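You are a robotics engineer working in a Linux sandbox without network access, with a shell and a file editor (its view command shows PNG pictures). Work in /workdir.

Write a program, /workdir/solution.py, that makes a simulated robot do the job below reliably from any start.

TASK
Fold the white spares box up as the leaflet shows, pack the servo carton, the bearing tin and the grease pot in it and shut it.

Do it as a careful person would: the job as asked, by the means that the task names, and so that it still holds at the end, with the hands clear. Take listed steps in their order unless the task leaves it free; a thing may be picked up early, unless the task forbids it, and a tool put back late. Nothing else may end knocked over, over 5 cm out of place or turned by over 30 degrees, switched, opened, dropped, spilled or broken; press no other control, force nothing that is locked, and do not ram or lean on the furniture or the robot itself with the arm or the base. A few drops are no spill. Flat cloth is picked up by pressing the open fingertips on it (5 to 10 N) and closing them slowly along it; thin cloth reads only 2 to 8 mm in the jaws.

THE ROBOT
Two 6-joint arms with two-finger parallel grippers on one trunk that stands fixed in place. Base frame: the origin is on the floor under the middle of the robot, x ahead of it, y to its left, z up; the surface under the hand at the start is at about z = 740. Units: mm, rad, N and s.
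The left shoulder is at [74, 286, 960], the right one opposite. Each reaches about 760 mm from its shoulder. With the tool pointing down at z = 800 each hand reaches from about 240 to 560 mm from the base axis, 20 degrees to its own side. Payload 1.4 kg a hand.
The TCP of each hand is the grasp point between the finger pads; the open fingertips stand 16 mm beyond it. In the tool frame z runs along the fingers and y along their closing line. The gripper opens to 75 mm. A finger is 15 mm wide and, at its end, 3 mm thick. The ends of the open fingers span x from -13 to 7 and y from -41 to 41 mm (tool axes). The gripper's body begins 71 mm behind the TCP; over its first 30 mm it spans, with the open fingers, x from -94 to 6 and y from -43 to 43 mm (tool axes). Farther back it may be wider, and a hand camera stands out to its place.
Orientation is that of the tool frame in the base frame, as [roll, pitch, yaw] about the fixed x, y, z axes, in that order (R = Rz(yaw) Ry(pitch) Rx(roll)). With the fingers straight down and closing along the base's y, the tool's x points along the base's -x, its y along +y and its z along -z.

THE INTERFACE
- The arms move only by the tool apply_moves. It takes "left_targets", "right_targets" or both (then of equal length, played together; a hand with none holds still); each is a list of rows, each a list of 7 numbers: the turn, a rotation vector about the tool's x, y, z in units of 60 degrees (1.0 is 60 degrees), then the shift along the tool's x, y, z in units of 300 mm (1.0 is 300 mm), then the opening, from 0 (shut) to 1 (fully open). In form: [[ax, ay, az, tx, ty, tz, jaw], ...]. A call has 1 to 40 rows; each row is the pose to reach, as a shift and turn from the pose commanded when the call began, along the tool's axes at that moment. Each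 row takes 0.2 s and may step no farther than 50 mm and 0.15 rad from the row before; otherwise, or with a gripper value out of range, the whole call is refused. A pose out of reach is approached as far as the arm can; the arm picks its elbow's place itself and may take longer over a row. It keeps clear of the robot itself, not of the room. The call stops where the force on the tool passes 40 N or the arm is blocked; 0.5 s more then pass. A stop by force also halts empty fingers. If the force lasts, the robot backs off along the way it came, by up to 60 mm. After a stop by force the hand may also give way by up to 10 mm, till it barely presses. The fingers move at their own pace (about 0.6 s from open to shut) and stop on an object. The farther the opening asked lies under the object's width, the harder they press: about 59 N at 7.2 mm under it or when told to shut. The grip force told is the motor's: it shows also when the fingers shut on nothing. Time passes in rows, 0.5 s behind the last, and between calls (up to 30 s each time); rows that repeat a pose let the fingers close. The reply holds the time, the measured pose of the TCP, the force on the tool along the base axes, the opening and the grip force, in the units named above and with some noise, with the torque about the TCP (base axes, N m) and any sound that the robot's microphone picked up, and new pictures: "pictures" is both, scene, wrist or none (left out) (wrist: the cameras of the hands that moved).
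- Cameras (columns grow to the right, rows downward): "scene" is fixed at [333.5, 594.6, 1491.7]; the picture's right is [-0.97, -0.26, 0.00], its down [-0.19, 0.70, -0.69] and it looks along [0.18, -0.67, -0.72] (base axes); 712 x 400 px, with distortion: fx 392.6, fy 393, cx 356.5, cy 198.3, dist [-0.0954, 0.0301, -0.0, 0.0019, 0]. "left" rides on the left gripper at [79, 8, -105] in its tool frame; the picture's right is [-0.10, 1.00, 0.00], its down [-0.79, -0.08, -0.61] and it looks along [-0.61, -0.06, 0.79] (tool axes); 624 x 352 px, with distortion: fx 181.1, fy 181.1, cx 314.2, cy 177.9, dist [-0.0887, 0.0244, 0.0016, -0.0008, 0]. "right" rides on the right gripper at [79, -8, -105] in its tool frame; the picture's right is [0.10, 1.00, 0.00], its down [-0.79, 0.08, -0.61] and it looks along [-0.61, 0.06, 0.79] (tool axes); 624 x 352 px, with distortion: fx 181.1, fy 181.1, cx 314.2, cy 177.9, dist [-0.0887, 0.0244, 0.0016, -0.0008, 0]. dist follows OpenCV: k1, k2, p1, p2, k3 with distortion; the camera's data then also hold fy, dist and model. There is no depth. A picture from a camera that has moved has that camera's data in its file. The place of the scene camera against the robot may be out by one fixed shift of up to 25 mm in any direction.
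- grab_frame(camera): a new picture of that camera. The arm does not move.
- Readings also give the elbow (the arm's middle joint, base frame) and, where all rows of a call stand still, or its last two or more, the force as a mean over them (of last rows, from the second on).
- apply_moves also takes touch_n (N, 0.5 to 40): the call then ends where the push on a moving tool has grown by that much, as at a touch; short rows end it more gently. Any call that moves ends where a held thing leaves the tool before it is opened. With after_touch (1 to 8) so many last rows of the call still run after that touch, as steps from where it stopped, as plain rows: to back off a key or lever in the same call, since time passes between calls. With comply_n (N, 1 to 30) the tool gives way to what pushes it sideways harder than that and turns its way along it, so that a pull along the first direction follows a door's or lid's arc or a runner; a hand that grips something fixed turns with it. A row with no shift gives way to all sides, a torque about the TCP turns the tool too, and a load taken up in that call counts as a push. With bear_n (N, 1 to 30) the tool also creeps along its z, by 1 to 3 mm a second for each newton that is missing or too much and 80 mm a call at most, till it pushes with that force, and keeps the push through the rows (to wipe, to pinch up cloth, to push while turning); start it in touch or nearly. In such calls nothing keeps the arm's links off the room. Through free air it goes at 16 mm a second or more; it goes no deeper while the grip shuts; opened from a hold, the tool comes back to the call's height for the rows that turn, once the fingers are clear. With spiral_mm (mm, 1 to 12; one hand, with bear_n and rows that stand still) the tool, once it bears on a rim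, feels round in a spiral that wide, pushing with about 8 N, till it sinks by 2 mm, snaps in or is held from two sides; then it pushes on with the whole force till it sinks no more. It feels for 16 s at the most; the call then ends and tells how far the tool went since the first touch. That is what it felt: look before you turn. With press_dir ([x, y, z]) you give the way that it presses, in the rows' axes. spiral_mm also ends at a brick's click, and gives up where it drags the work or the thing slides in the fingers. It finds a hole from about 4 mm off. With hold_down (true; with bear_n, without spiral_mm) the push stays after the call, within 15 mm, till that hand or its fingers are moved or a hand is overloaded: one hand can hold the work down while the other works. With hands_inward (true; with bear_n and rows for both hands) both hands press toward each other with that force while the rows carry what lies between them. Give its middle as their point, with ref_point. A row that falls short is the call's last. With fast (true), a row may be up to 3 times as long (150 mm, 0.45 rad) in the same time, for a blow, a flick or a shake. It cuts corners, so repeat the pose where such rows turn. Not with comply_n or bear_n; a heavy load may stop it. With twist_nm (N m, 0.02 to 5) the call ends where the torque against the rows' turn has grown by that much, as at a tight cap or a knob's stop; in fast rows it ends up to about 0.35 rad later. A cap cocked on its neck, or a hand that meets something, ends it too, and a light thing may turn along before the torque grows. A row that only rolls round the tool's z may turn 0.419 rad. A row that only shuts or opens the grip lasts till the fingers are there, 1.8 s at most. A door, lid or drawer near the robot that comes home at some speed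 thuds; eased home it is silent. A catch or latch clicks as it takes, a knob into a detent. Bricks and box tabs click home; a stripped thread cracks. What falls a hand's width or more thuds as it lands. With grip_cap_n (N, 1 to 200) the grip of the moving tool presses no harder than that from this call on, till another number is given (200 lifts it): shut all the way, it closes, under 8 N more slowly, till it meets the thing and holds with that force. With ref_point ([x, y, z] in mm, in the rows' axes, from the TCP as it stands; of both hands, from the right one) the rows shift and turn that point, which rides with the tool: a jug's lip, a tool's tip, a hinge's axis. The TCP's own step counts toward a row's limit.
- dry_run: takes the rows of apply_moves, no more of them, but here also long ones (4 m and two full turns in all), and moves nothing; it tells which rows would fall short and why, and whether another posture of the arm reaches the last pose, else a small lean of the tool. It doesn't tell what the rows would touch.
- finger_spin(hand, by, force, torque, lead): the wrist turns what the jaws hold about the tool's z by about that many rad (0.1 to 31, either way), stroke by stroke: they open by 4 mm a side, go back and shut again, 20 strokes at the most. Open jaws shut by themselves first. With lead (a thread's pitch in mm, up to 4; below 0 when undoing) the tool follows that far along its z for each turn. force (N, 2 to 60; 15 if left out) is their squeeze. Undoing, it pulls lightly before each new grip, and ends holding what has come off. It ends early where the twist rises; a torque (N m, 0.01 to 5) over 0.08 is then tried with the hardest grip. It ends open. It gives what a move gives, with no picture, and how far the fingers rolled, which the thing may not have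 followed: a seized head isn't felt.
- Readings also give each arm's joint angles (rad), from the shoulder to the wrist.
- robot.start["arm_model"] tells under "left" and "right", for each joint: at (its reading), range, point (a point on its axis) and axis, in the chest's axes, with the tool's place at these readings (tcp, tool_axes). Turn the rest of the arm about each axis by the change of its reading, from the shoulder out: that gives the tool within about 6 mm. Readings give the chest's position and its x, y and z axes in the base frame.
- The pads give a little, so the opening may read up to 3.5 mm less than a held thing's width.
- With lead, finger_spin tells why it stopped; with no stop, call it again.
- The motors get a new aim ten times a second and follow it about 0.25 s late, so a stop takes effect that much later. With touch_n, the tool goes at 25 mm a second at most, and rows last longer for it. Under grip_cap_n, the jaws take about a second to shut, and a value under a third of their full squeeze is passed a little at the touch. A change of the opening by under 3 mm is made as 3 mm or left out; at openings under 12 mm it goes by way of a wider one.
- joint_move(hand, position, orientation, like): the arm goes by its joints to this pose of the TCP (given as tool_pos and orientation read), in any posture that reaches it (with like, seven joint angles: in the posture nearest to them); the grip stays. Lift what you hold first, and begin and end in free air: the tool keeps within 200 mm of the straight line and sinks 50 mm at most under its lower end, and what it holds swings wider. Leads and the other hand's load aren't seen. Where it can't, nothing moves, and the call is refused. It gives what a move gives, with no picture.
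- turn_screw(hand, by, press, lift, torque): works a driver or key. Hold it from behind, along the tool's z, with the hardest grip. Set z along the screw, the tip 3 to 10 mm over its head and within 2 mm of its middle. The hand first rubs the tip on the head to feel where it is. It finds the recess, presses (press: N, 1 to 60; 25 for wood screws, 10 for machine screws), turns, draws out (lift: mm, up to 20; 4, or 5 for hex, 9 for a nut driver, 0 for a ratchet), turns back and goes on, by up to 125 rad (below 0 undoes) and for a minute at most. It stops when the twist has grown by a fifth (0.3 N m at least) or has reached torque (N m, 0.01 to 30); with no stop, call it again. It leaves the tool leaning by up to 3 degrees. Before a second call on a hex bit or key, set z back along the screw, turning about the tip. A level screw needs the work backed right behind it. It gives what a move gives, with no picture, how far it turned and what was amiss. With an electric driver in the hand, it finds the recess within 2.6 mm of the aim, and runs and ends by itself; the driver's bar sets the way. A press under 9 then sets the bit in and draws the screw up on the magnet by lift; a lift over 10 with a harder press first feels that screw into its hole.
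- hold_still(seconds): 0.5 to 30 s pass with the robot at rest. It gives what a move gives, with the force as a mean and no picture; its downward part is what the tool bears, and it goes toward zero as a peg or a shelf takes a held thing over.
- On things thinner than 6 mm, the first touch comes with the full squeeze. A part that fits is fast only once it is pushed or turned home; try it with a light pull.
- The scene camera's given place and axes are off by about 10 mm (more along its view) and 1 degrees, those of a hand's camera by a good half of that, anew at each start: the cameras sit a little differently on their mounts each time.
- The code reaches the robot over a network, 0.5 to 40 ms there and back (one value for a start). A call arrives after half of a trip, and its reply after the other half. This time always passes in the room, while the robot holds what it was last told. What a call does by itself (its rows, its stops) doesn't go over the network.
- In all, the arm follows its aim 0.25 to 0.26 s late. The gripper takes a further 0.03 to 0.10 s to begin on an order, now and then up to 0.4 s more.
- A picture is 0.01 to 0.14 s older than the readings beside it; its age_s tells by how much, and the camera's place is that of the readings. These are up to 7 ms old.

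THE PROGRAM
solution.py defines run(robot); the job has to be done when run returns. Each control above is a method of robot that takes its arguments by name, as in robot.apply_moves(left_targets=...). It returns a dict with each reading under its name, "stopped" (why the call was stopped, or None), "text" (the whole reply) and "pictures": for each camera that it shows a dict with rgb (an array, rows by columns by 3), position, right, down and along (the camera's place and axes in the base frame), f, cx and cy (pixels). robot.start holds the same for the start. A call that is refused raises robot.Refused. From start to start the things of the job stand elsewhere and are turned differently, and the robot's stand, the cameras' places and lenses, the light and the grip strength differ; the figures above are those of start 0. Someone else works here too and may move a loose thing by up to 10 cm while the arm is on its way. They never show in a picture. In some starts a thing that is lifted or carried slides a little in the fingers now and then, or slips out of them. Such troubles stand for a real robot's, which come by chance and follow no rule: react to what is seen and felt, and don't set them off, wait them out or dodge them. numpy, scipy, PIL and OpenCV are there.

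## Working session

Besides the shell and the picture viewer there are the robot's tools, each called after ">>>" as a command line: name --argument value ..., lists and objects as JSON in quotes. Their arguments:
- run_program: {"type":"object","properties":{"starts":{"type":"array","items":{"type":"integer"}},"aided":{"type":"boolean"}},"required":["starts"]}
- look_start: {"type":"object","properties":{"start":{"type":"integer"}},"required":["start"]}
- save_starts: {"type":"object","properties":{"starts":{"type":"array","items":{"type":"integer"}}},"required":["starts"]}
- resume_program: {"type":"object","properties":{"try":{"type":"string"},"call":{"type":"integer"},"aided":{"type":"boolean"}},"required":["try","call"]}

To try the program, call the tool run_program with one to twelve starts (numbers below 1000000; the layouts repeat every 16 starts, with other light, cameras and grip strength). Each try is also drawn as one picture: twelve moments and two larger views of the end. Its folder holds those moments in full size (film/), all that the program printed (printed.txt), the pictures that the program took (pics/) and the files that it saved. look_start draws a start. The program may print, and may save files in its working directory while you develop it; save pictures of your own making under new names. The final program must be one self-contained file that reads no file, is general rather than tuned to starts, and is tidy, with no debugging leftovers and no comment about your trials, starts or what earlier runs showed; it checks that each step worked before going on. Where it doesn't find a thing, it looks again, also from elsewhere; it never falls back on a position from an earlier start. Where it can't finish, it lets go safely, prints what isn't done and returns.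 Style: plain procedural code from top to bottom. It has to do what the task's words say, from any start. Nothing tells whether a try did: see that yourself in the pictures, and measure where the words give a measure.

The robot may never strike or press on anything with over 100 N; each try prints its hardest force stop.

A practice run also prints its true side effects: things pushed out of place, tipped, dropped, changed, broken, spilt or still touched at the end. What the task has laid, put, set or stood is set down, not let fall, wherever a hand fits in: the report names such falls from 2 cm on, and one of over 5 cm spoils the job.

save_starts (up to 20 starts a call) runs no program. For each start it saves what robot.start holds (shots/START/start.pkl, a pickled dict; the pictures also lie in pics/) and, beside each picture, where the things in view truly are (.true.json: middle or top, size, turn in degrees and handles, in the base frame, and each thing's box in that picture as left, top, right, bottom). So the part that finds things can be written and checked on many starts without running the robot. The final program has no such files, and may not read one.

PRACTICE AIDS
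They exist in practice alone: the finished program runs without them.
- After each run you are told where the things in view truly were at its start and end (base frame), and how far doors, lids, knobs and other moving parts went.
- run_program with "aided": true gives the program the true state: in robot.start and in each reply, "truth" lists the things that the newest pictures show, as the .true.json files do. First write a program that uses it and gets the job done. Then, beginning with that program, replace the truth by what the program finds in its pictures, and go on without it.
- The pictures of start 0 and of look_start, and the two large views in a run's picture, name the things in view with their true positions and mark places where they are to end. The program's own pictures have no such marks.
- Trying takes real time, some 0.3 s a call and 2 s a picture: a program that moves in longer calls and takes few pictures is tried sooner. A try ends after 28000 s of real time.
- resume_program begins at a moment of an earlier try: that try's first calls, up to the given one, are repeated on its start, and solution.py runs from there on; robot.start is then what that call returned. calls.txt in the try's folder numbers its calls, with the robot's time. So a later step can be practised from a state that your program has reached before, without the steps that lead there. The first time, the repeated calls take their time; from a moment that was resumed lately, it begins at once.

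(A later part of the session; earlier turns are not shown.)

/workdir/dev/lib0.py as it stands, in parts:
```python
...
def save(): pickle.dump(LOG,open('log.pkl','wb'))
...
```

```bash
cd /workdir && cat src/d_ready.py
```

```text
# --------------------------------------------------------------- getting ready

def measure(shot):
    """Learn a camera's and its arm's errors from a picture of the flat blank."""
    fresh = shot["camera"] not in S["white"]
    for searching in (True,) if fresh else (False, True):
        prior, cov = belief()
        start = prior.copy()
        if searching:
            start[PLACE] = find_box(shot, range(-44, 45, 4) if S["white"] else range(-180, 180, 4))
        if searching and (not fresh or np.abs(start - prior)[PLACE].max() > 55):
            prior[PLACE] = start[PLACE]
            cov[PLACE, PLACE] += np.square([60, 60, 0.3])
        x, cov, matches, points = refine([shot], start, prior, cov, (24, 16, 10, 6, 4, 3, 3))
        note("fit", None, x=x); say("  measure", shot["camera"][0], searching, matches, points, ints(x[PLACE] * (1, 1, 57.3)))  #D
        if matches > max(60, 0.55 * points):
            S["x"], S["cov"] = x, cov
            if fresh:
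                learn_white(shot)
            return True
    return False


def find_blank():
    """Find the flat blank, if need be with the hands aside or by their cameras, and plan where to work on it."""
    for camera in ("scene", "scene", *HANDS):
        if camera in HANDS:
            travel({camera: [over(camera, 350, 130 * SIDE[camera], 260)]})
        shot = snap(camera)
        if measure(shot):
            break
        park(*HANDS)
    else:
        raise Trouble("the flat box was not found")
    S["mirror"] = 1 if np.cos(S["x"][BOX + 5]) > 0 else -1
    S["hands"], S["stage"] = HANDS[::S["mirror"]], "body"
    nearest, farthest = blank_points(S["x"][PLACE])[:, 0].min(), free_depth(shot)
    depth = np.clip(nearest + 100, 385, 400)
    S["blank place"] = table_place(min(depth, farthest - 178), 30, 20)
    skew = np.interp(farthest, (505, 535), (14, 20))
    S["body place"] = table_place(min(396, farthest - 99 - 2.2 * skew), 30, skew)
    S["lid place"] = table_place(min(depth, farthest - 140), -60, 0)
    S["shut place"] = table_place(min(depth - 18, farthest - 140), 0, -90)
    S["tuck depth"] = np.clip(farthest - 92, 414, 440)
    say("plan", ints(vec(nearest, farthest)), [ints(S[k + " place"] * (1, 1, 57.3)) for k in ("blank", "body", "lid", "shut")])  #D


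def blank_points(place):
    """Points all over the flat blank, lying at a place."""
    points = np.vstack([EDGE_PLACE, corners((-45, 0, 45), range(-140, 260, 40), (0,))])
    return (points @ rot(UP * place[2]).T)[:, :2] + place[:2]


def hover(aside, height):
    """Hold both hands over the blank, so far to either side of its middle."""
    x, y = blank_points(S["x"][PLACE]).mean(0)
    travel({hand: [over(hand, max(x, 350), y + aside * SIDE[hand], height)] for hand in HANDS})


def learn_mounts():
    """Look past the open fingers till two pictures with different backgrounds agree on where their tips are."""
    seen = {hand: [] for hand in HANDS}
    for aside, height in ((190, 170), (150, 160), (225, 180), (170, 110), (210, 100), (150, 85), (245, 120)):
        hover(aside, height)
        for shot in [snap(hand) for hand in seen]:
            hand, tips = shot["camera"], find_fingertips(shot)
            if tips is not None:
                same = [other for other in seen[hand] if np.abs(other - tips).max() < 1]
                seen[hand].append(tips)
                if same:
                    fit_mount(shot, (tips + same[0]) / 2)
                    say("  mount", hand, len(seen[hand]), ints(S["x"][ARM[hand] + 12:ARM[hand] + 15]))  #D
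                    del seen[hand]
        if not seen:
            return
    raise Trouble("the hand cameras do not show the fingertips")


def meet_blank():
    """Let both hand cameras find the blank."""
    for height in (160, 210, 260):
        hover(150, height)
        if all([measure(shot) for shot in [snap(hand) for hand in HANDS]]):
            return
    raise Trouble("the hand cameras do not find the flat box")


def survey(views):
    """Look at the flat blank from some sides, to learn where the hands truly are."""
    for hand, other in (HANDS, HANDS[::-1]):
        park(other)
        for x, y, z, turn, lean in views:
            side, (box_x, box_y) = SIDE[hand], S["x"][PLACE[:2]]
            travel({hand: [over(hand, max(box_x, 350) + x, box_y + y * side, z, turn * side, (0, lean * side))]})
            measure(snap(hand))


def drag_blank(goal):
    """Slide the blank to a place with a fingertip of each hand on it."""
    start, change, spots = S["x"][PLACE], way_to(goal), {}
    for hand, y in zip(S["hands"], (200, -155) if front_edge()[1] < 7 else (235, 0)):
        middle = at(0, y, 0, 0, frame=plan_frame(start + change / 2))[0]
        spots[hand] = (np.clip(400 - middle[0], -55, 55) if y else -10, y)

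    def pose(hand, share, z, force=0.0, pull=0.0):
        point, ahead = (at(*spots[hand], z, 0, frame=plan_frame(start + f * change))[0] for f in (share, share + 0.01))
        return (*over(hand, *point[:2], z, jaw=0)[:3], pull * unit(ahead - point) - force * UP)

    travel({hand: [pose(hand, 0, 110)] for hand in HANDS})
    move({hand: [pose(hand, 0, CARD - 2), pose(hand, 0, CARD - 2, 6)] for hand in HANDS}, rest=1)
    low = {hand: hand_pose(hand)[0][2] - TABLE for hand in HANDS}
    move({hand: [pose(hand, f, low[hand], 6, 3.5) for f in (0.03, 0.25, 0.5, 0.75, 1.05)] for hand in HANDS},
         step=14, rest=1)
    lift_off(*HANDS, height=110)
    S["x"][PLACE] = start + change
    loosen_box(12, 4)


def settle_blank():
    """Bring the blank to its place, and finish measuring the arms there."""
    for _ in range(10):
        if lies_at(S["blank place"], 14, 4):
            survey([(-10, 0, 150, 0, 0), (40, 20, 70, 40, 0), (-20, -50, 70, -50, -15), (20, 40, 90, 70, -20)])
        if lies_at(S["blank place"], 18, 5):
            S["cov"][:BOX], S["cov"][:, :BOX] = 0, 0
            S["cov"][range(BOX), range(BOX)] = 1e-10
            return
        attempt("slide the flat box", drag_blank, S["blank place"])
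        meet_blank()
    raise Trouble("could not move the flat box to where the hands reach it")


# -------------------------------------------------------------- the three parts

def find_parts(names):
    """Look over the table with the right hand until these parts are found."""
    missing = list(names)
    for x, y in ((420, -230), (340, -140), (480, -320), (480, -110), (330, -330), (400, 20)):
        travel({"right": [over("right", x, y, 195)]})
        shot = snap("right")
        for name in list(missing):
            found = find_part(shot, name)
            if found is not None:
                S["parts"][name] = found[0]
                missing.remove(name)
                spotted(name, found)  #D
        if not missing:
            return
    raise Trouble("the %s was not found" % missing[0])


def inside(name, margin=0.0):
    """Whether a part lies on the box's floor, clear of where the wings and the flap go."""
    origin, axes = plan_frame()
    x, y, _ = ((part_corners(name, S["parts"][name]) - origin) @ axes).T
    return np.abs(x).max() < 81 + margin and -54 - margin < y.min() and y.max() < 68 + margin


def grasp_for(name):
    """The pose round a part that comes easily to the arm and keeps clear of the chest and of other things."""
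    x, y, yaw = S["parts"][name]
    length, width = PARTS[name][:2]
    ahead, boxed = bearing("right", vec(x, y))[0], S["stage"] == "turned" and inside(name, 25)
    others = np.vstack([part_corners(other, place) for other, place in S["parts"].items() if other != name])[:, :2]
    if S["stage"] == "turned":
        origin, axes = plan_frame()
        walls = EDGE_PLACE[EDGE_PANEL == 0] * vec(1, 0.95, 1) @ axes.T + origin
        others = np.vstack([others, walls[:, :2]])
    turns = np.arange(-90, 91, 15) if length == width else (np.degrees(yaw) - ahead + 90) % 180 - vec(270, 90, -90)
    jaw, options = width + (14 if boxed else 22), []
    for turn in turns[np.abs(turns) < 104]:
        for lean in (-10, 0, 12, 24)[:2 if x > 330 else 4]:
            pose = reachable("right", over("right", x, y, 4 + CARD * boxed, turn, -lean * way2(ahead + turn), jaw))
            q = joints_for("right", pose, home_joints("right", pose[0]))
            solid = np.vstack(arm_parts("right", q, jaw)[:5])
            chest = np.maximum(solid[:, 0] - 160, solid[:, 2] - 872).min()
            pads = corners((5, -8, -20, -40)[:3 + boxed], (-jaw / 2 - 3, jaw / 2 + 3), (0,))
            spots = (pose[0] + pads @ pose[1].T)[:, :2]
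            room = np.linalg.norm(spots[:, None] - others, axis=2).min()
            cost = abs(turn) / 90 + lean / 30 + 12 * abs(pose[1][2, 1]) + max(28 - chest, 0) / 3 + max(12 - room, 0) / 2
            options.append((cost, pose))
    return min(options, key=lambda option: option[0])[1]


def carry_part(name, point, heading, height):
    """Pick a part up, carry it just high enough and set it down at a point."""
    hand, width = "right", PARTS[name][1]
    S["fallen"].discard(name)
    past_lid = []
    if S["stage"] == "turned" and not inside(name, 25):
        past_lid = [over(hand, S["x"][BOX], S["x"][BOX + 1] - 170, height + 40)]
        travel({hand: past_lid})
    for _ in range(4):
        before = S["parts"][name]
        travel({hand: [raised(grasp_for(name), 115, JAW), raised(grasp_for(name), 75, JAW)]})
        found = find_part(snap(hand), name)
        if found is None:
            find_parts([name])
            continue
        S["parts"][name] = found[0]
        spotted(name, found)  #D
        if np.hypot(*(found[0] - before)[:2]) < 15:
            break
    tip, tool, jaw, _ = grasp = grasp_for(name)
    move({hand: [raised(grasp, 58), (tip, tool, jaw, -1.5 * UP)]}, step=20)
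    move({hand: [(tip, tool, 0, -UP)]}, rest=5, grip_cap_n=30)
    low, held = hand_pose(hand)[0][2] - TABLE, opening(hand)
    say("  grasp", name, held, low, ints(hand_pose(hand)[0] - tip))  #D
    if abs(held - width + 1) > 5:
        raise Trouble("the fingers did not get the " + name)
    S["fallen"].add(name)
    goal = (point + UP * low, about("z", heading - np.degrees(np.arctan2(-tool[1, 0], -tool[0, 0]))) @ tool, 0, -3 * UP)
    origin = (vec(*tip[:2], TABLE + low), tool, 0, -3 * UP)
    detour = [(pose[0], *goal[1:]) for pose in past_lid if point[1] > pose[0][1]]

    def carry(first, last):
        """Tells whether the part got down at the last pose."""
        way = [raised(pose, low + height) for pose in (first, first, *detour, last, last)]
        try:
            move({hand: way + [last]}, step=25, rest=1, slips=0)
        except Trouble as trouble:
            if "left the tool" in str(trouble):
                raise
            return False
        if opening(hand) < held - 6:
            raise Trouble("the %s slipped out" % name)
        return hand_pose(hand)[0][2] < last[0][2] + 10

    arrived = carry(origin, goal)
    if not arrived:
        carry(aimed_pose(hand), origin)
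    move({hand: [(*aimed_pose(hand)[:2], held + 11, -UP)]}, rest=2, grip_cap_n=200)
    S["fallen"].discard(name)
    lift_off(hand, height=height + 30)
    if not arrived:
        raise Trouble("something was in the way of the " + name)
    S["parts"][name] = vec(*point[:2], np.radians(heading))


def needed_room():
    """Points of the table that the box will pass over."""
    stops = [S["x"][PLACE], S["blank place"], S["lid place"]] if S["stage"] == "body" else [S["x"][PLACE]]
    places = [a + f * way_to(b, a) for a, b in zip(stops, stops[1:]) for f in np.linspace(0, 1, 7)]
    body = [S[key][:2] + radius * way2(angle) for key in ("lid place", "shut place")
            for angle in range(0, 360, 10) for radius in (40, 90, 130)]
    return np.vstack([blank_points(place) for place in places + [S["shut place"]]] + [body])


def well_placed(point, room, margin):
    reach, gap = bearing("right", point)[1], np.linalg.norm(room - point[:2], axis=1).min()
    return point[0] > 320 - margin and reach < 485 + margin and gap > 72 - margin


def put_aside(name):
    """Move a part to the nearest spot that the box will not cover and that the hand reaches well."""
    room, here = needed_room(), S["parts"][name][:2]
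    others = np.array([place[:2] for other, place in S["parts"].items() if other != name])
    spots = [spot[:2] for spot in corners(range(330, 580, 10), range(-385, -150, 10), (0,))
             if well_placed(spot, room, 0) and np.linalg.norm(others - spot[:2], axis=1).min() > 76]
    if not spots:
        raise Trouble("there is no free spot for the " + name)
    spot = min(spots, key=lambda spot: np.linalg.norm(spot - here))
    carry_part(name, vec(*spot, TABLE), bearing("right", spot)[0], 62 if S["stage"] == "turned" else 42)


def clear_table():
    """Move the parts out of the way of the folding."""
    park("left")
    for _ in range(7):
        find_parts(PARTS)
        room = needed_room()
        names = [name for name in PARTS if not well_placed(S["parts"][name], room, 12)]
        if not names:
            return
        for name in sorted(names, key=lambda name: S["parts"][name][1]):
            if not attempt("move the %s aside" % name, put_aside, name):
                break
    raise Trouble("could not move the parts out of the way")


def check_packing():
    """Look into the box, and then over the table for what is not in it."""
    travel({"right": [at(15 * S["mirror"], 30, 150, 90 + 15 * S["mirror"], (0, 10), JAW)]})
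    shot = snap("right")
    found = {name: find_part(shot, name) for name in PARTS}
    S["parts"].update({name: part[0] for name, part in found.items() if part is not None})
    [spotted(name, part) for name, part in found.items() if part is not None]  #D
    if None in found.values():
        find_parts([name for name in PARTS if found[name] is None])


def packed(name):
    """Whether a part is in the box and was set down there, not dropped."""
    return inside(name) and name not in S["fallen"]


def pack():
    park("left")
    check_packing()
    for name, x, y in (("grease pot", 0, -22), ("bearing tin", -42, 20), ("servo carton", 42, 20)):
        if not packed(name):
            if not inside(name, 25) and not well_placed(S["parts"][name], np.zeros((1, 2)), 25):
                put_aside(name)
            carry_part(name, at(x * S["mirror"], y, CARD, 0)[0], np.degrees(S["x"][BOX + 5]) + 90, 62)
    check_packing()
```

View /workdir/runs/076_start131/film.png

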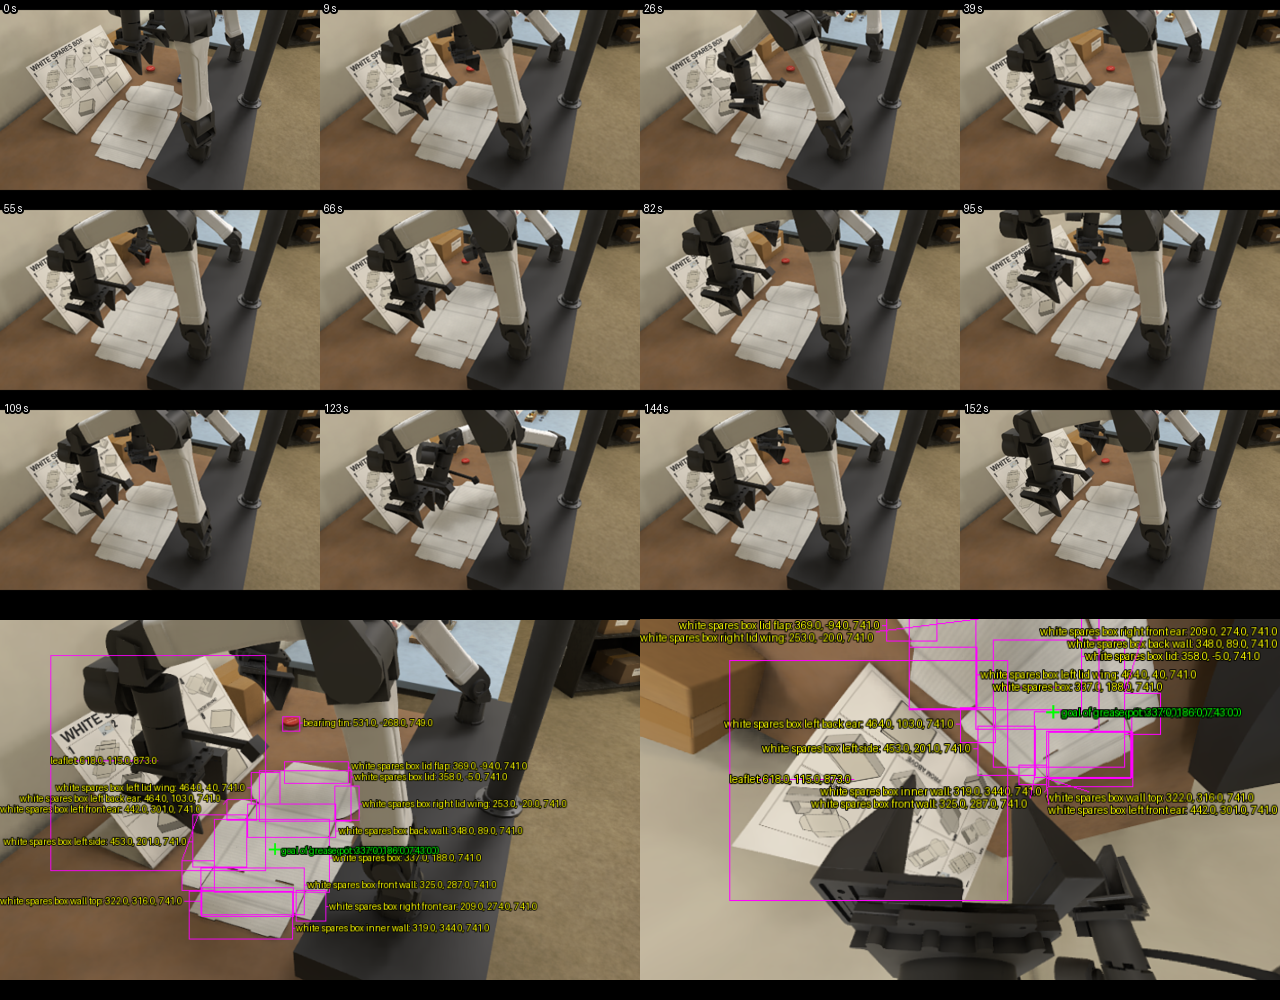

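```bash
cd /workdir && ls runs/076_start131/pics | grep png | tr '\n' ' '; grep -n "def find_part" -A70 src/b_vision.py; grep -n "def part_corners" -B2 -A14 src/*.py; grep -n "^PARTS" -A5 src/*.py; head -40 runs/076_start95/out.txt | cut -c1-200
```

```text
000_left.png 000_right.png 000_scene.png 004_scene.png 007_left.png 009_right.png 013_left.png 015_right.png 018_left.png 022_left.png 025_left.png 029_left.png 031_right.png 036_left.png 041_right.png 046_right.png 049_right.png 053_right.png 064_right.png 069_left.png 071_right.png 079_right.png 083_right.png 086_right.png 090_right.png 093_right.png 097_right.png 099_left.png 101_right.png 108_scene.png 111_left.png 113_right.png 117_left.png 119_right.png 122_left.png 124_right.png 128_left.png 130_right.png 135_left.png 140_right.png 144_right.png 148_right.png 151_right.png 155_right.png 158_right.png 162_right.png 164_left.png 166_right.png 168_scene.png 425:def find_part(shot, name):
426-    """Fit a part's outline to the patches of its colour: (x, y, yaw) and the misfit in mm, or None."""
427-    pose, best = camera_pose(shot, S["x"]), None
428-    colour = (part_colour(shot, name) & (shot["robot"] == 0)).astype(np.uint8)
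429-    patches = cv2.morphologyEx(colour, cv2.MORPH_CLOSE, np.ones((9, 9)))
430-    _, labels, stats, middles = cv2.connectedComponentsWithStats(patches)
431-    ways = np.array([way2(angle) for angle in range(0, 360, 12)])
432-    grid = corners(np.arange(150, 720, 8), np.arange(-480, 480, 8), (TABLE + 15,))
433-    grid = grid[in_front(pose, grid)]
434-    spots = project(shot, pose, grid)
435-    hidden = cv2.dilate(np.pad(shot["robot"][1:-1, 1:-1], 1, constant_values=1), np.ones((5, 5)))
436-    for label in 1 + np.argsort(-stats[1:, cv2.CC_STAT_AREA])[:4]:
437-        pixels = np.argwhere((labels == label) & (colour > 0))[:, ::-1]
438-        near = np.linalg.norm(spots - middles[label], axis=1)
439-        if len(pixels) < 30 or near.min() > 10:
440-            continue
441-        tips = pixels[np.argmax(pixels @ ways.T, 0)]
442-        clear, guess = hidden[tips[:, 1], tips[:, 0]] == 0, grid[np.argmin(near)]
443-        if clear.sum() < 18:
444-            continue
445-        scale = np.linalg.norm(guess - pose[0]) / shot["f"]
446-
447-        def misfit(place):
448-            extent = (project(shot, pose, part_corners(name, place)) @ ways.T).max(0)
449-            return (extent - (tips * ways).sum(1) - 0.5)[clear] * scale
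450-
451-        for yaw in np.arange(4 if PARTS[name][0] > PARTS[name][1] else 1) * np.pi / 4:
452-            found = least_squares(misfit, vec(*guess[:2], yaw), loss="soft_l1", x_scale=(1, 1, 0.03), max_nfev=25)
453-            error = np.abs(found.fun).mean()
454-            if error < 5.5 and (best is None or error < best[1]):
455-                best = (found.x, error)
456-    return best
457-
458-
459-def find_fingertips(shot):
460-    """Pixels of the two open fingertips in a hand camera's picture, or None."""
461-    place, axes = S["mount"][shot["camera"]]
462-    red, tips = shot["smooth"][..., 0], []
463-    for side in (-1, 1):
464-        u, v = np.round(project(shot, (place, axes), vec(4.5, side * 38.5, 0))).astype(int)
465-        patch = cv2.resize(red[v - 22:v + 38, u - 24:u + 24], None, fx=4, fy=4, interpolation=cv2.INTER_LINEAR)
466-        dark, light = np.percentile(patch[-40:], 12), np.percentile(patch[:80], 30)
467-        if light < 1.6 * dark:
468-            return None
469-        _, labels, stats, _ = cv2.connectedComponentsWithStats((patch < (dark + light) / 2).astype(np.uint8))
470-        if len(stats) < 2:
471-            return None
472-        rows, columns = np.nonzero(labels == 1 + np.argmax(stats[1:, cv2.CC_STAT_AREA]))
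473-        end = columns[rows < rows.min() + 8]
474-        if rows.min() < 8 or np.ptp(end) > 36:
475-            return None
476-        tips.append(((end.mean() + 0.5) / 4 - 0.5 + u - 24, rows.min() / 4 - 0.5 + v - 22))
477-    return np.array(tips)
478-
479-
480-def fit_mount(shot, tips):
481-    """Correct a hand camera's mount so that the open fingertips are where it sees them."""
482-    hand = shot["camera"]
483-    k, (place, axes) = ARM[hand] + 12, S["mount"][hand]
484-    ends = np.array([vec(4.5, side * (shot["jaws"][hand] / 2 + 1.2), 0) for side in (-1, 1)])
485-
486-    def seen(x):
487-        return project(shot, (place + x[k:k + 3], rot(x[k + 3:k + 6]) @ axes), ends).ravel()
488-
489-    prior, x, cov = S["x"], S["x"].copy(), S["cov"]
490-    for _ in range(3):
491-        jac = np.zeros((4, STATES))
492-        for i in range(k, k + 6):
493-            jac[:, i] = (seen(x + 1e-4 * np.eye(STATES)[i]) - seen(x)) / 1e-4
494-        gain = cov @ jac.T @ np.linalg.inv(jac @ cov @ jac.T + np.diag([0.3, 0.6, 0.3, 0.6]) ** 2)
495-        x = prior + gain @ (tips.ravel() - seen(x) + jac @ (x - prior))
src/b_vision.py-414-
src/b_vision.py-415-
src/b_vision.py:416:def part_corners(name, place):
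src/b_vision.py-417-    length, width, low, high = PARTS[name]
src/b_vision.py-418-    if length > width:
src/b_vision.py-419-        shape = corners((-length / 2, length / 2), (-width / 2, width / 2), (low, high))
src/b_vision.py-420-    else:
src/b_vision.py-421-        shape = np.array([(*way2(angle) * width / 2, z) for angle in range(0, 360, 15) for z in (low, high)])
src/b_vision.py-422-    return shape @ rot(UP * place[2]).T + vec(*place[:2], TABLE)
src/b_vision.py-423-
src/b_vision.py-424-
src/b_vision.py-425-def find_part(shot, name):
src/b_vision.py-426-    """Fit a part's outline to the patches of its colour: (x, y, yaw) and the misfit in mm, or None."""
src/b_vision.py-427-    pose, best = camera_pose(shot, S["x"]), None
src/b_vision.py-428-    colour = (part_colour(shot, name) & (shot["robot"] == 0)).astype(np.uint8)
src/b_vision.py-429-    patches = cv2.morphologyEx(colour, cv2.MORPH_CLOSE, np.ones((9, 9)))
src/b_vision.py-430-    _, labels, stats, middles = cv2.connectedComponentsWithStats(patches)
src/a_core.py:32:PARTS = {"grease pot": (39, 39, 14, 20), "bearing tin": (48, 48, 13, 19), "servo carton": (56, 42, 0, 21)}
src/a_core.py-33-
src/a_core.py-34-# What the program knows: the robot, the arms' state and the filter's estimate.
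src/a_core.py-35-S = {}
src/a_core.py-36-
src/a_core.py-37-
  measure s True 262 344 310,178,18
plan 114,552 ['374,30,20', '396,30,20', '385,-60,0', '367,0,-90']
  mount left 2 -14,-3,13
  mount right 2 2,0,0
  measure l True 175 176 318,177,19
  measure r True 227 264 319,177,19
  measure l False 147 149 311,184,19
  measure r False 175 175 311,186,19
gauge 3,5,1 at 311,186,19
  seen grease pot 455,-206 err -4,-4  e1.2
  seen bearing tin 370,-206 err -2,-4  e0.5
  seen servo carton 428,-83 err -3,-5 0 e2.0
  seen bearing tin 368,-204 err -4,-2  e0.4
  grasp bearing tin 46.8 0.5 -4,-2,-3
  seen grease pot 454,-203 err -4,-2  e0.6
  grasp grease pot 37.1 -1.0 -4,-2,-5
  seen servo carton 427,-77 err -4,1 0 e1.6
  grasp servo carton 24.6 -0.5 -6,-2,-5
TROUBLE the fingers did not get the servo carton [('put_aside', 1400), ('carry_part', 1347)] | box=308,181,18,0
  seen grease pot 536,-267 err -5,-1  e0.8
  seen bearing tin 371,-319 err -1,-3  e0.3
  seen servo carton 387,-135 err -1,-5 0 e2.0
  seen servo carton 384,-130 err -4,1 1 e1.7
  grasp servo carton 41.3 -0.9 -4,-1,-5
  seen grease pot 536,-264 err -5,2  e0.9
  seen bearing tin 372,-318 err -1,-1  e0.4
  seen servo carton 454,-315 err -2,0 0 e2.1
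  measure l False 176 176 311,188,19
  measure r False 229 265 309,187,19
  measure l False 213 219 355,54,16
  measure r False 270 273 358,55,17
  measure l False 230 235 373,32,19
  measure r False 271 272 375,32,20
  measure l False 170 181 374,33,19
  measure l False 132 140 375,33,20
  measure l False 128 134 374,34,19
  measure l False 123 131 374,35,19
  measure r False 231 240 374,34,19
  measure r False 152 161 374,35,19
  measure r False 155 155 375,36,20
```

```bash
cd /workdir && python3 - <<'E'
from PIL import Image, ImageDraw
names=['049_right','064_right','071_right','079_right','083_right','086_right']
W,H=624,352
im=Image.new('RGB',(W*2,H*3))
for i,n in enumerate(names):
    p=Image.open(f'runs/076_start131/pics/{n}.png').convert('RGB')
    ImageDraw.Draw(p).text((5,5),n,fill=(255,255,0))
    im.paste(p,((i%2)*W,(i//2)*H))
im.save('pics/a.png')
E
sed -n 55,90p runs/076_start131/calls.txt | cut -c1-260
```

```text
55 63.0 s apply_moves
56 64.9 s apply_moves
57 66.0 s hold_still
58 66.0 s grab_frame
59 67.0 s hold_still
60 67.1 s grab_frame
61 68.2 s apply_moves
62 69.2 s apply_moves
63 70.4 s apply_moves
64 72.0 s apply_moves
65 73.5 s apply_moves
66 74.5 s hold_still
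67 74.6 s grab_frame
68 76.1 s apply_moves
69 77.1 s hold_still
70 77.1 s grab_frame
71 79.2 s apply_moves
72 80.2 s hold_still
73 80.3 s grab_frame
74 82.2 s apply_moves
75 83.3 s hold_still
76 83.3 s grab_frame
77 85.5 s apply_moves
78 86.5 s hold_still
79 86.5 s grab_frame
80 89.5 s apply_moves
81 90.5 s hold_still
82 90.6 s grab_frame
83 91.6 s hold_still
84 91.7 s grab_frame
85 92.7 s hold_still
86 92.7 s grab_frame
87 93.9 s apply_moves
88 94.9 s apply_moves
89 96.0 s apply_moves
90 97.1 s apply_moves
```

View /workdir/pics/a.png

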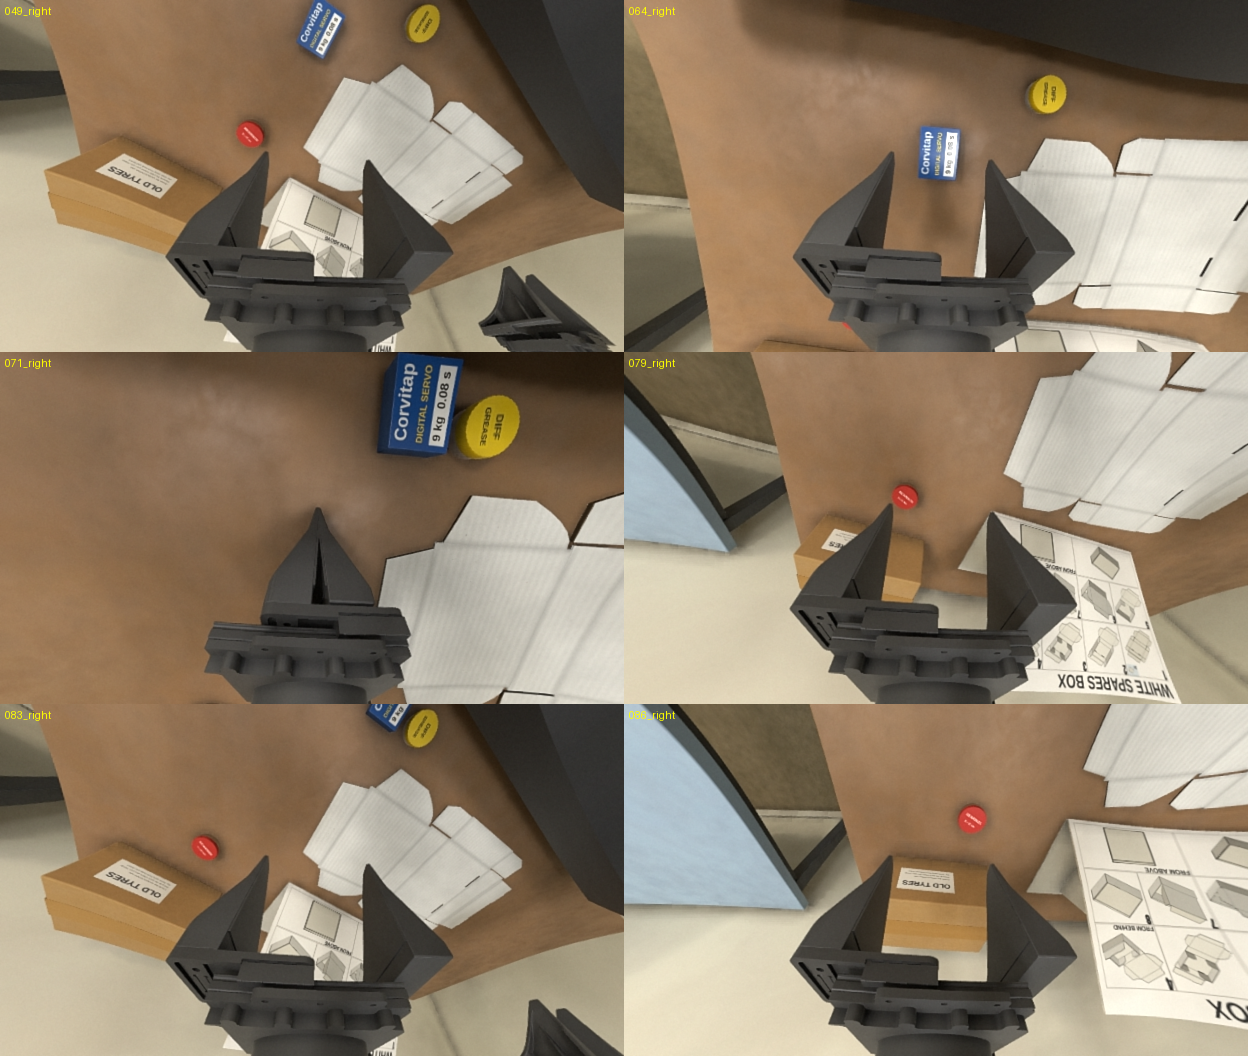

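```bash
cd /workdir && cat src/a_core.py
```

```text
"""Fold the spares box, pack the three parts and shut it.

Lengths are in mm.  The box frame has its origin on the table under the middle
of the floor panel, y toward the lid and z up.  A hand's pose is the middle of
its fingertips and the tool's axes.
"""
import re

import cv2
import numpy as np
from scipy.ndimage import gaussian_filter1d
from scipy.optimize import least_squares
from scipy.spatial.transform import Rotation

HANDS = ("left", "right")
SIDE = {"left": 1, "right": -1}
TABLE = 740.0
CARD = 3.0
TIP = 16.0
JAW = 75.0
DOWN = np.diag([-1.0, 1.0, -1.0])
UP = np.array([0.0, 0.0, 1.0])
JOINTS = [0, 1, 3, 4, 5, 6]
DEADBAND = np.array([5.0, 12.0, 10.0, 7.0, 6.0, 9.0]) / 1000
STIFFNESS = np.array([76.0, 76.0, 76.0, 10.7, 10.7, 10.0]) * 1000
FLEX = 0.07
MOST_LEAD = 88.0
CELL = 4.0
TABLE_XS, TABLE_YS = np.arange(-260, 1000, CELL), np.arange(-700, 900, CELL)

# Per part: length, width, and the heights between which it has its colour.
PARTS = {"grease pot": (39, 39, 14, 20), "bearing tin": (48, 48, 13, 19), "servo carton": (56, 42, 0, 21)}

# What the program knows: the robot, the arms' state and the filter's estimate.
S = {}


class Trouble(Exception):
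    """A step did not work."""


# ---------------------------------------------------------------- geometry

def vec(*values):
    return np.array(values, float)


def rot(turn):
    return cv2.Rodrigues(np.asarray(turn, float))[0]


def rotvec(matrix):
    return Rotation.from_matrix(matrix).as_rotvec()


def about(axis, degrees):
    return rot(np.eye(3)["xyz".index(axis)] * np.radians(degrees))


def way2(degrees):
    return vec(np.cos(np.radians(degrees)), np.sin(np.radians(degrees)))


def wrap(angle):
    return (angle + np.pi) % (2 * np.pi) - np.pi


def unit(v):
    return v / (np.linalg.norm(v, axis=-1, keepdims=True) + 1e-12)


def blank_panels():
    """The die-cut blank: name -> (parent, point on the crease, outward way, outline)."""
    def strip(half0, y0, half1, y1):
        return [(-half0, y0), (half0, y0), (half1, y1), (-half1, y1)]

    panels = {
        "floor": (None, None, None, strip(91.5, -74.1, 91.5, 74.1)),
        "front": ("floor", (0, -74.1), (0, -1), strip(90.7, -74.1, 90.7, -125)),
        "top": ("front", (0, -125), (0, -1), strip(88.4, -125, 88.4, -132)),
        "inner": ("top", (0, -132), (0, -1), strip(88.2, -132, 85.3, -180.5)),
        "back": ("floor", (0, 74.1), (0, 1), strip(90.5, 74.1, 90.5, 125.1)),
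        "lid": ("back", (0, 125.1), (0, 1), strip(87.2, 125.1, 87.2, 262.6)),
        "flap": ("lid", (0, 262.6), (0, 1), strip(81.3, 262.6, 70, 306)),
    }
    for s, tag in ((-1, "-"), (1, "+")):
        wall = [(91.5, -70.7), (142, -70.7), (142, 70.7), (91.5, 70.7)]
        ear = [(93.6, 70.7), (140, 70.7), (140, 111.5), (131, 129.7), (93.6, 129.7)]
        wing = [(87.2, 131), (100, 136.5), (113.5, 152), (128.5, 179.5), (128.5, 240), (87.2, 257)]
        tab = [(32, -180.5), (67, -180.5), (66, -184), (33, -184)]
        panels["side" + tag] = ("floor", (91.5 * s, 0), (s, 0), [(x * s, y) for x, y in wall])
        for e, end in ((-1, "front"), (1, "back")):
            panels[end + " ear" + tag] = ("side" + tag, (117 * s, 70.7 * e), (0, e),
                                          [(x * s, y * e) for x, y in ear])
        panels["wing" + tag] = ("lid", (87.2 * s, 194), (s, 0), [(x * s, y) for x, y in wing])
        panels["tab" + tag] = ("inner", None, None, [(x * s, y) for x, y in tab])
    for name, (parent, point, way, outline) in panels.items():
        outline = np.array(outline, float)
        if cv2.contourArea(outline.astype(np.float32), oriented=True) < 0:
            outline = outline[::-1]
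        panels[name] = (parent, point, way, outline)
    return panels


PANELS = blank_panels()
CREASES = [name for name in PANELS if PANELS[name][1] is not None]

# Places in the filter's state.  An arm has joint offsets, joint sag, its camera's mount and a fresh error per picture.
ARM = {"left": 0, "right": 18}
SCENE, BOX, FOLD = 36, 42, 48
SHAKE = {"left": FOLD + len(CREASES), "right": FOLD + len(CREASES) + 6}
STATES = SHAKE["right"] + 6
PLACE = [BOX, BOX + 1, BOX + 5]


def box_frame(x=None):
    x = S["x"] if x is None else x
    return x[BOX:BOX + 3] + UP * TABLE, rot([x[BOX + 3], x[BOX + 4], 0]) @ rot(UP * x[BOX + 5])


def fold(name):
    return float(np.degrees(S["x"][FOLD + CREASES.index(name)]))


def panel_frames(x):
    """Per panel (origin, axes) that take the flat blank's coordinates to the base frame."""
    origin, axes = box_frame(x)
    frames = {"floor": (origin + axes[:, 2] * CARD / 2, axes)}
    for name, (parent, point, way, _) in PANELS.items():
        if parent is not None:
            origin, axes = frames[parent]
            if point is not None:
                turn = rot(np.cross(vec(*way, 0), UP) * x[FOLD + CREASES.index(name)])
                pivot = vec(*point, 0)
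                origin, axes = origin + axes @ (pivot - turn @ pivot), axes @ turn
            frames[name] = (origin, axes)
    return frames


# -------------------------------------------------------------- kinematics

def forward(hand, q):
    """Fingertip place, tool axes, and each joint's axis and point."""
    model = S["model"][hand]
    turn, shift, axes, points = np.eye(3), np.zeros(3), [], []
    for axis, point, angle in zip(model["axes"], model["points"], q - model["at"]):
        axes.append(turn @ axis)
        points.append(turn @ point + shift)
        step = rot(axis * angle)
        shift = shift + turn @ (point - step @ point)
        turn = turn @ step
    return turn @ model["tip"] + shift, turn @ model["tool"], np.array(axes), np.array(points)


def inverse(hand, tip, tool, q):
    """Joint angles for a pose, and by how much (mm) they miss it within the joints' range."""
    low, high = S["model"][hand]["range"].T
    for _ in range(40):
        now, axes_now, axes, points = forward(hand, q)
        error = np.r_[tip - now, 150 * rotvec(tool @ axes_now.T)]
        if np.abs(error).max() < 0.02:
            break
        jac = np.vstack([np.cross(axes, now - points).T, 150 * axes.T])
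        step = np.linalg.solve(jac.T @ jac + 10 * np.eye(6), jac.T @ error)
        q = np.clip(q + step * min(1.0, 0.3 / np.abs(step).max()), low, high)
    return q, float(np.linalg.norm(error))


def sag_levers(hand, q):
    """How the hand's weight loads each joint, in dm about its usual lever."""
    tip, tool, axes, points = forward(hand, q)
    levers = np.cross(axes, tip + tool @ vec(-40, 0, -110) - points)[:, 2]
    return (levers - vec(0, -400, -280, 0, 0, 0)) / 100


def true_joints(hand, q, x=None):
    x = S["x"] if x is None else x
    k = ARM[hand]
    return q + x[k:k + 6] + x[k + 6:k + 12] * sag_levers(hand, q)


def motor_joints(hand, tip, tool, q):
    """The readings at which the hand truly has this pose, and how far (mm) it falls short."""
    miss = 0.0
    for _ in range(2):
        off_tip, off_tool = forward(hand, true_joints(hand, q))[:2]
        read_tip, read_tool = forward(hand, q)[:2]
        q, miss = inverse(hand, tip + read_tip - off_tip, read_tool @ off_tool.T @ tool, q)
    off = true_joints(hand, q) - q
    for _ in range(2):
        now, axes_now, axes, points = forward(hand, q + off)
        jac = np.vstack([np.cross(axes, now - points).T, 150 * axes.T])
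        error = np.r_[tip - now, 150 * rotvec(tool @ axes_now.T)]
        if miss < 1:
            q = q + np.linalg.solve(jac.T @ jac + 10 * np.eye(6), jac.T @ error)
    return q, miss


def read_pose(hand, reply):
    tool = Rotation.from_euler("xyz", reply[hand + "_orientation"]).as_matrix()
    return np.array(reply[hand + "_tool_pos"]) + tool[:, 2] * TIP, tool


def read_joints(hand, reply=None):
    reply = reply or S["reply"]
    rough = np.array(reply[hand + "_joint angles"])[JOINTS]
    fine, miss = inverse(hand, *read_pose(hand, reply), rough)
    return fine if miss < 1 and np.abs(fine - rough).max() < 0.02 else rough


def wrench(load):
    """A force, or a force and a moment (N mm), as six numbers."""
    return np.r_[load, np.zeros(6 - len(load))]


def wind_up(hand, q, load):
    """How far the motors' aims must lie ahead for the fingertips to exert a load."""
    tip, _, axes, points = forward(hand, q)
    return np.hstack([np.cross(axes, tip - points), axes]) @ wrench(load) / STIFFNESS


def hand_pose(hand):
    """Where the hand truly is."""
    q = read_joints(hand)
    return forward(hand, true_joints(hand, q) - FLEX * wind_up(hand, q, S["push"][hand]))[:2]


def aimed_pose(hand):
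    """Where the hand was last sent."""
    return (*forward(hand, true_joints(hand, S["aim"][hand]))[:2], S["jaw"][hand], wrench(S["push"][hand]))


def begin(robot):
    start = robot.start
    S.update(robot=robot, reply=start, model={}, aim={}, sent={}, jaw={}, drift={}, push={}, mount={}, white={},
             parts={}, fallen=set(), rival=None, place=None, adrift=set(), clicks=0, presses=0, felt=False)
    for hand in HANDS:
        model, chest = start["arm_model"][hand], np.array(start["chest position"])
        tool = Rotation.from_matrix(np.array(model["tool_axes"]).T).as_matrix()
        S["model"][hand] = {
            "at": np.array(model["at"])[JOINTS], "axes": unit(np.array(model["axis"])[JOINTS]),
            "points": np.array(model["point"])[JOINTS] + chest, "tool": tool,
            "tip": np.array(model["tcp"]) + chest + tool[:, 2] * TIP,
            "range": np.array(model["range"])[JOINTS] + vec(0.09, -0.09)}
        S["jaw"][hand] = start[hand + "_opening"]
        resync(hand)
    arm = [0.03, 0.04, 0.04, 0.06, 0.04, 0.03, 1e-5, 0.006, 0.006, 0.01, 0.01, 0.005, 6, 4, 7, 0.01, 0.01, 0.01]
    spread = arm + arm + [20] * 3 + [0.02] * 3 + [40, 40, 0.2, 0.001, 0.001, 3] + [0.004] * len(CREASES) + [1] * 12
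    S["x"], S["cov"] = np.zeros(STATES), np.diag(np.square(spread))


# ------------------------------------------------------------------ motion
# A pose is (fingertips' middle, tool axes, jaw opening, force that the tips exert).

def tool_axes(heading, lean=(0, 0)):
    """Fingers down, the hand's bulk toward heading (degrees), the tips swung toward lean (degrees)."""
    return rot(np.cross(-UP, np.radians(vec(*lean, 0)))) @ about("z", heading) @ DOWN


def home_joints(hand, tip):
    """A posture from which the usual solution for a pose is found."""
    out = tip - S["model"][hand]["points"][0]
    return vec(np.arctan2(out[1], out[0]) * S["model"][hand]["axes"][0][2], 0.8, 1.3, 0.9, 1.57, 0)


def reachable(hand, pose):
    """The pose, leaned outward (or else inward) as little as the arm needs to get there."""
    tip, tool = pose[:2]
    out = unit((tip - S["model"][hand]["points"][0]) * vec(1, 1, 0))
    for lean in (*range(0, 66, 2), *range(-4, -32, -2)):
        leaned = rot(np.cross(-UP, out) * np.radians(lean)) @ tool
        q, miss = motor_joints(hand, tip, leaned, home_joints(hand, tip))
        if miss < 1 and q[2] > 0.58 and q[3] < S["model"][hand]["range"][3, 1] - 0.04:
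            return (tip, leaned, *pose[2:])
    raise Trouble("the %s hand does not reach %s" % (hand, np.round(tip)))


def joints_for(hand, pose, q):
    q, miss = motor_joints(hand, pose[0], pose[1], q)
    if miss > 3:
        raise Trouble("the %s hand does not reach %s" % (hand, np.round(pose[0])))
    return q


def toward(start, goal):
    """The pose, or as much of the way to it as one row may go."""
    shift, turn = goal[0] - start[0], rotvec(start[1].T @ goal[1])
    share = 1 / max(1.0, np.linalg.norm(shift) / 47, np.linalg.norm(turn) / 0.145)
    return start[0] + share * shift, start[1] @ rot(share * turn)


def row(sent, pose, jaw):
    (tip0, tool0), (tip, tool) = sent, pose
    shift = tool0.T @ (tip - tool[:, 2] * TIP - tip0 + tool0[:, 2] * TIP) / 300
    turn = rotvec(tool0.T @ tool) / (np.pi / 3)
    return [float(v) for v in (*turn, *shift, np.clip(jaw / JAW, 0, 1))]


def resync(hand):
    """Make the commanded pose a known one: that which the hand has now."""
    tip, tool = read_pose(hand, S["reply"])
    try:
        S["reply"] = S["robot"].joint_move(
            hand=hand, position=[float(v) for v in tip - tool[:, 2] * TIP],
            orientation=[float(v) for v in Rotation.from_matrix(tool).as_euler("xyz")])
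        S["adrift"].discard(hand)
    except S["robot"].Refused:
        S["adrift"].add(hand)
    S["sent"][hand], S["aim"][hand] = (tip, tool), read_joints(hand)
    S["drift"][hand], S["push"][hand] = np.zeros(6), np.zeros(3)


def play(tracks, slips=3, **options):
    """Run rows of (joints, jaw, force), leading the soft and sticky joints by what they need."""
    steps = {}
    for hand, track in tracks.items():
        before, pose, drift, steps[hand] = S["aim"][hand], S["sent"][hand], S["drift"][hand], []
        for q, jaw, force in track:
            drift = np.clip(drift + (q - before) / (0.25 * DEADBAND), -1, 1)
            lead = drift * DEADBAND + (1 + FLEX) * wind_up(hand, q, force)
            before, pose = q, toward(pose, forward(hand, q + lead))
            steps[hand].append((pose, jaw, q, drift, force))
    for first in range(0, max(map(len, steps.values())), 40):
        batch = {hand: steps[hand][first:first + 40] for hand in steps}
        rows = {hand + "_targets": [row(S["sent"][hand], pose, jaw) for pose, jaw, *_ in batch[hand]]
                for hand in steps}
        reply = S["reply"] = S["robot"].apply_moves(**rows, **options)
        for hand in steps:
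            S["sent"][hand], S["jaw"][hand], S["aim"][hand], S["drift"][hand], S["push"][hand] = batch[hand][-1]
        S["clicks"] += str(reply.get("heard")).count("click")
        note("move", reply)  #D
        short = [str(value) for key, value in reply.items() if "out of reach" in key]
        if reply["stopped"] or short:
            held = {hand: (S["aim"][hand], S["jaw"][hand], S["push"][hand]) for hand in HANDS}
            for hand in HANDS if reply["stopped"] else steps:
                resync(hand)
            slipped = re.search(r"row (\d+).*left the tool", reply["stopped"] or "")
            misses = [float(miss) for miss in re.findall(r"short by ([\d.]+) mm", str(short))]
            slight = not reply["stopped"] and max(misses, default=9) < 3
            if not (slipped or slight) or not slips:
                raise Trouble("a move ended early: %s" % (reply["stopped"] or short[0]))
            return play(resumed(tracks, first + (int(slipped[1]) if slipped else 40) - 1, held), slips - 1)


def resumed(tracks, index, held):
    """Tracks that go on from a row after a stop has made both arms go slack."""
    count = max(map(len, tracks.values()))
    index, rest = min(index, count - 1), {}
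    for hand in HANDS:
        track = tracks.get(hand, [held[hand]] * count)[index:]
        (q, jaw, force), start = track[0], S["aim"][hand]
        rest[hand] = [(start + f * (q - start), jaw, f * force) for f in np.linspace(0, 1, 9)[1:-1]] + track
    return rest


def move(paths, step=30.0, rest=0, **options):
    """Take each hand in straight lines through its poses, at most step mm to a row and slowly onto the table."""
    now = {hand: aimed_pose(hand) for hand in paths}
    tracks = {hand: [(S["aim"][hand],)] for hand in paths}
    for i in range(max(map(len, paths.values()))):
        goal = {hand: path[min(i, len(path) - 1)] for hand, path in paths.items()}
        goal = {hand: (*reachable(hand, pose)[:3], wrench(pose[3])) for hand, pose in goal.items()}
        turns = {hand: rotvec(now[hand][1].T @ goal[hand][1]) for hand in paths}
        shares, rows = np.linspace(0, 1, 41), np.full(40, 1e-3)
        for hand in paths:
            shift, turn = np.linalg.norm(goal[hand][0] - now[hand][0]), np.linalg.norm(turns[hand])
            change = goal[hand][3] - now[hand][3]
            push = np.linalg.norm(change[:3]) + np.linalg.norm(change[3:]) / 200
            count = max(shift / step, shift / 40 + turn / 1.5 + push / 3.5, turn / 0.11 + push / 3.5, turn * 60 / step)
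            heights = np.linspace(*(pose[0][2] - TABLE + 6 * pose[3][2] for pose in (now[hand], goal[hand])), 41)
            rows = np.maximum(rows, np.maximum(count / 40, -np.diff(np.clip(heights, -7, 15)) / 4))
        rows = np.r_[0, np.cumsum(rows)]
        for hand in paths:
            for f in np.interp(np.linspace(0, rows[-1], int(np.ceil(rows[-1] - 1e-6)) + 1)[1:], rows, shares):
                tip, jaw, force = (now[hand][k] + f * (goal[hand][k] - now[hand][k]) for k in (0, 2, 3))
                q = joints_for(hand, (tip, now[hand][1] @ rot(f * turns[hand])), tracks[hand][-1][0])
                lead = np.linalg.norm(forward(hand, q + wind_up(hand, q, force))[0] - forward(hand, q)[0])
                tracks[hand].append((q, jaw, force * MOST_LEAD / max(lead, MOST_LEAD)))
        now = goal
    play({hand: track[1:] + track[-1:] * rest for hand, track in tracks.items()}, **options)


def travel(paths):
    """Take each hand through its poses in free air, by its joints."""
    tracks = {}
    for hand, path in paths.items():
        q, jaw, tracks[hand] = S["aim"][hand], S["jaw"][hand], []
        for pose in path:
            goal = joints_for(hand, reachable(hand, pose), home_joints(hand, pose[0]))
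            shares = np.linspace(0, 1, 41)
            way = [forward(hand, q + f * (goal - q))[:2] for f in shares]
            rows = np.cumsum([0] + [max(np.linalg.norm(b[0] - a[0]) / 38, np.linalg.norm(rotvec(a[1].T @ b[1])) / 0.115)
                                    + 1e-6 for a, b in zip(way, way[1:])])
            for f in np.interp(np.linspace(0, rows[-1], int(np.ceil(rows[-1])) + 1)[1:], rows, shares):
                tracks[hand].append((q + f * (goal - q), jaw + f * (pose[2] - jaw), np.zeros(3)))
            q, jaw = goal, pose[2]
    count = max(map(len, tracks.values()))
    play({hand: track + track[-1:] * (count - len(track)) for hand, track in tracks.items()})
    for hand in S["adrift"] & set(paths):
        resync(hand)
```

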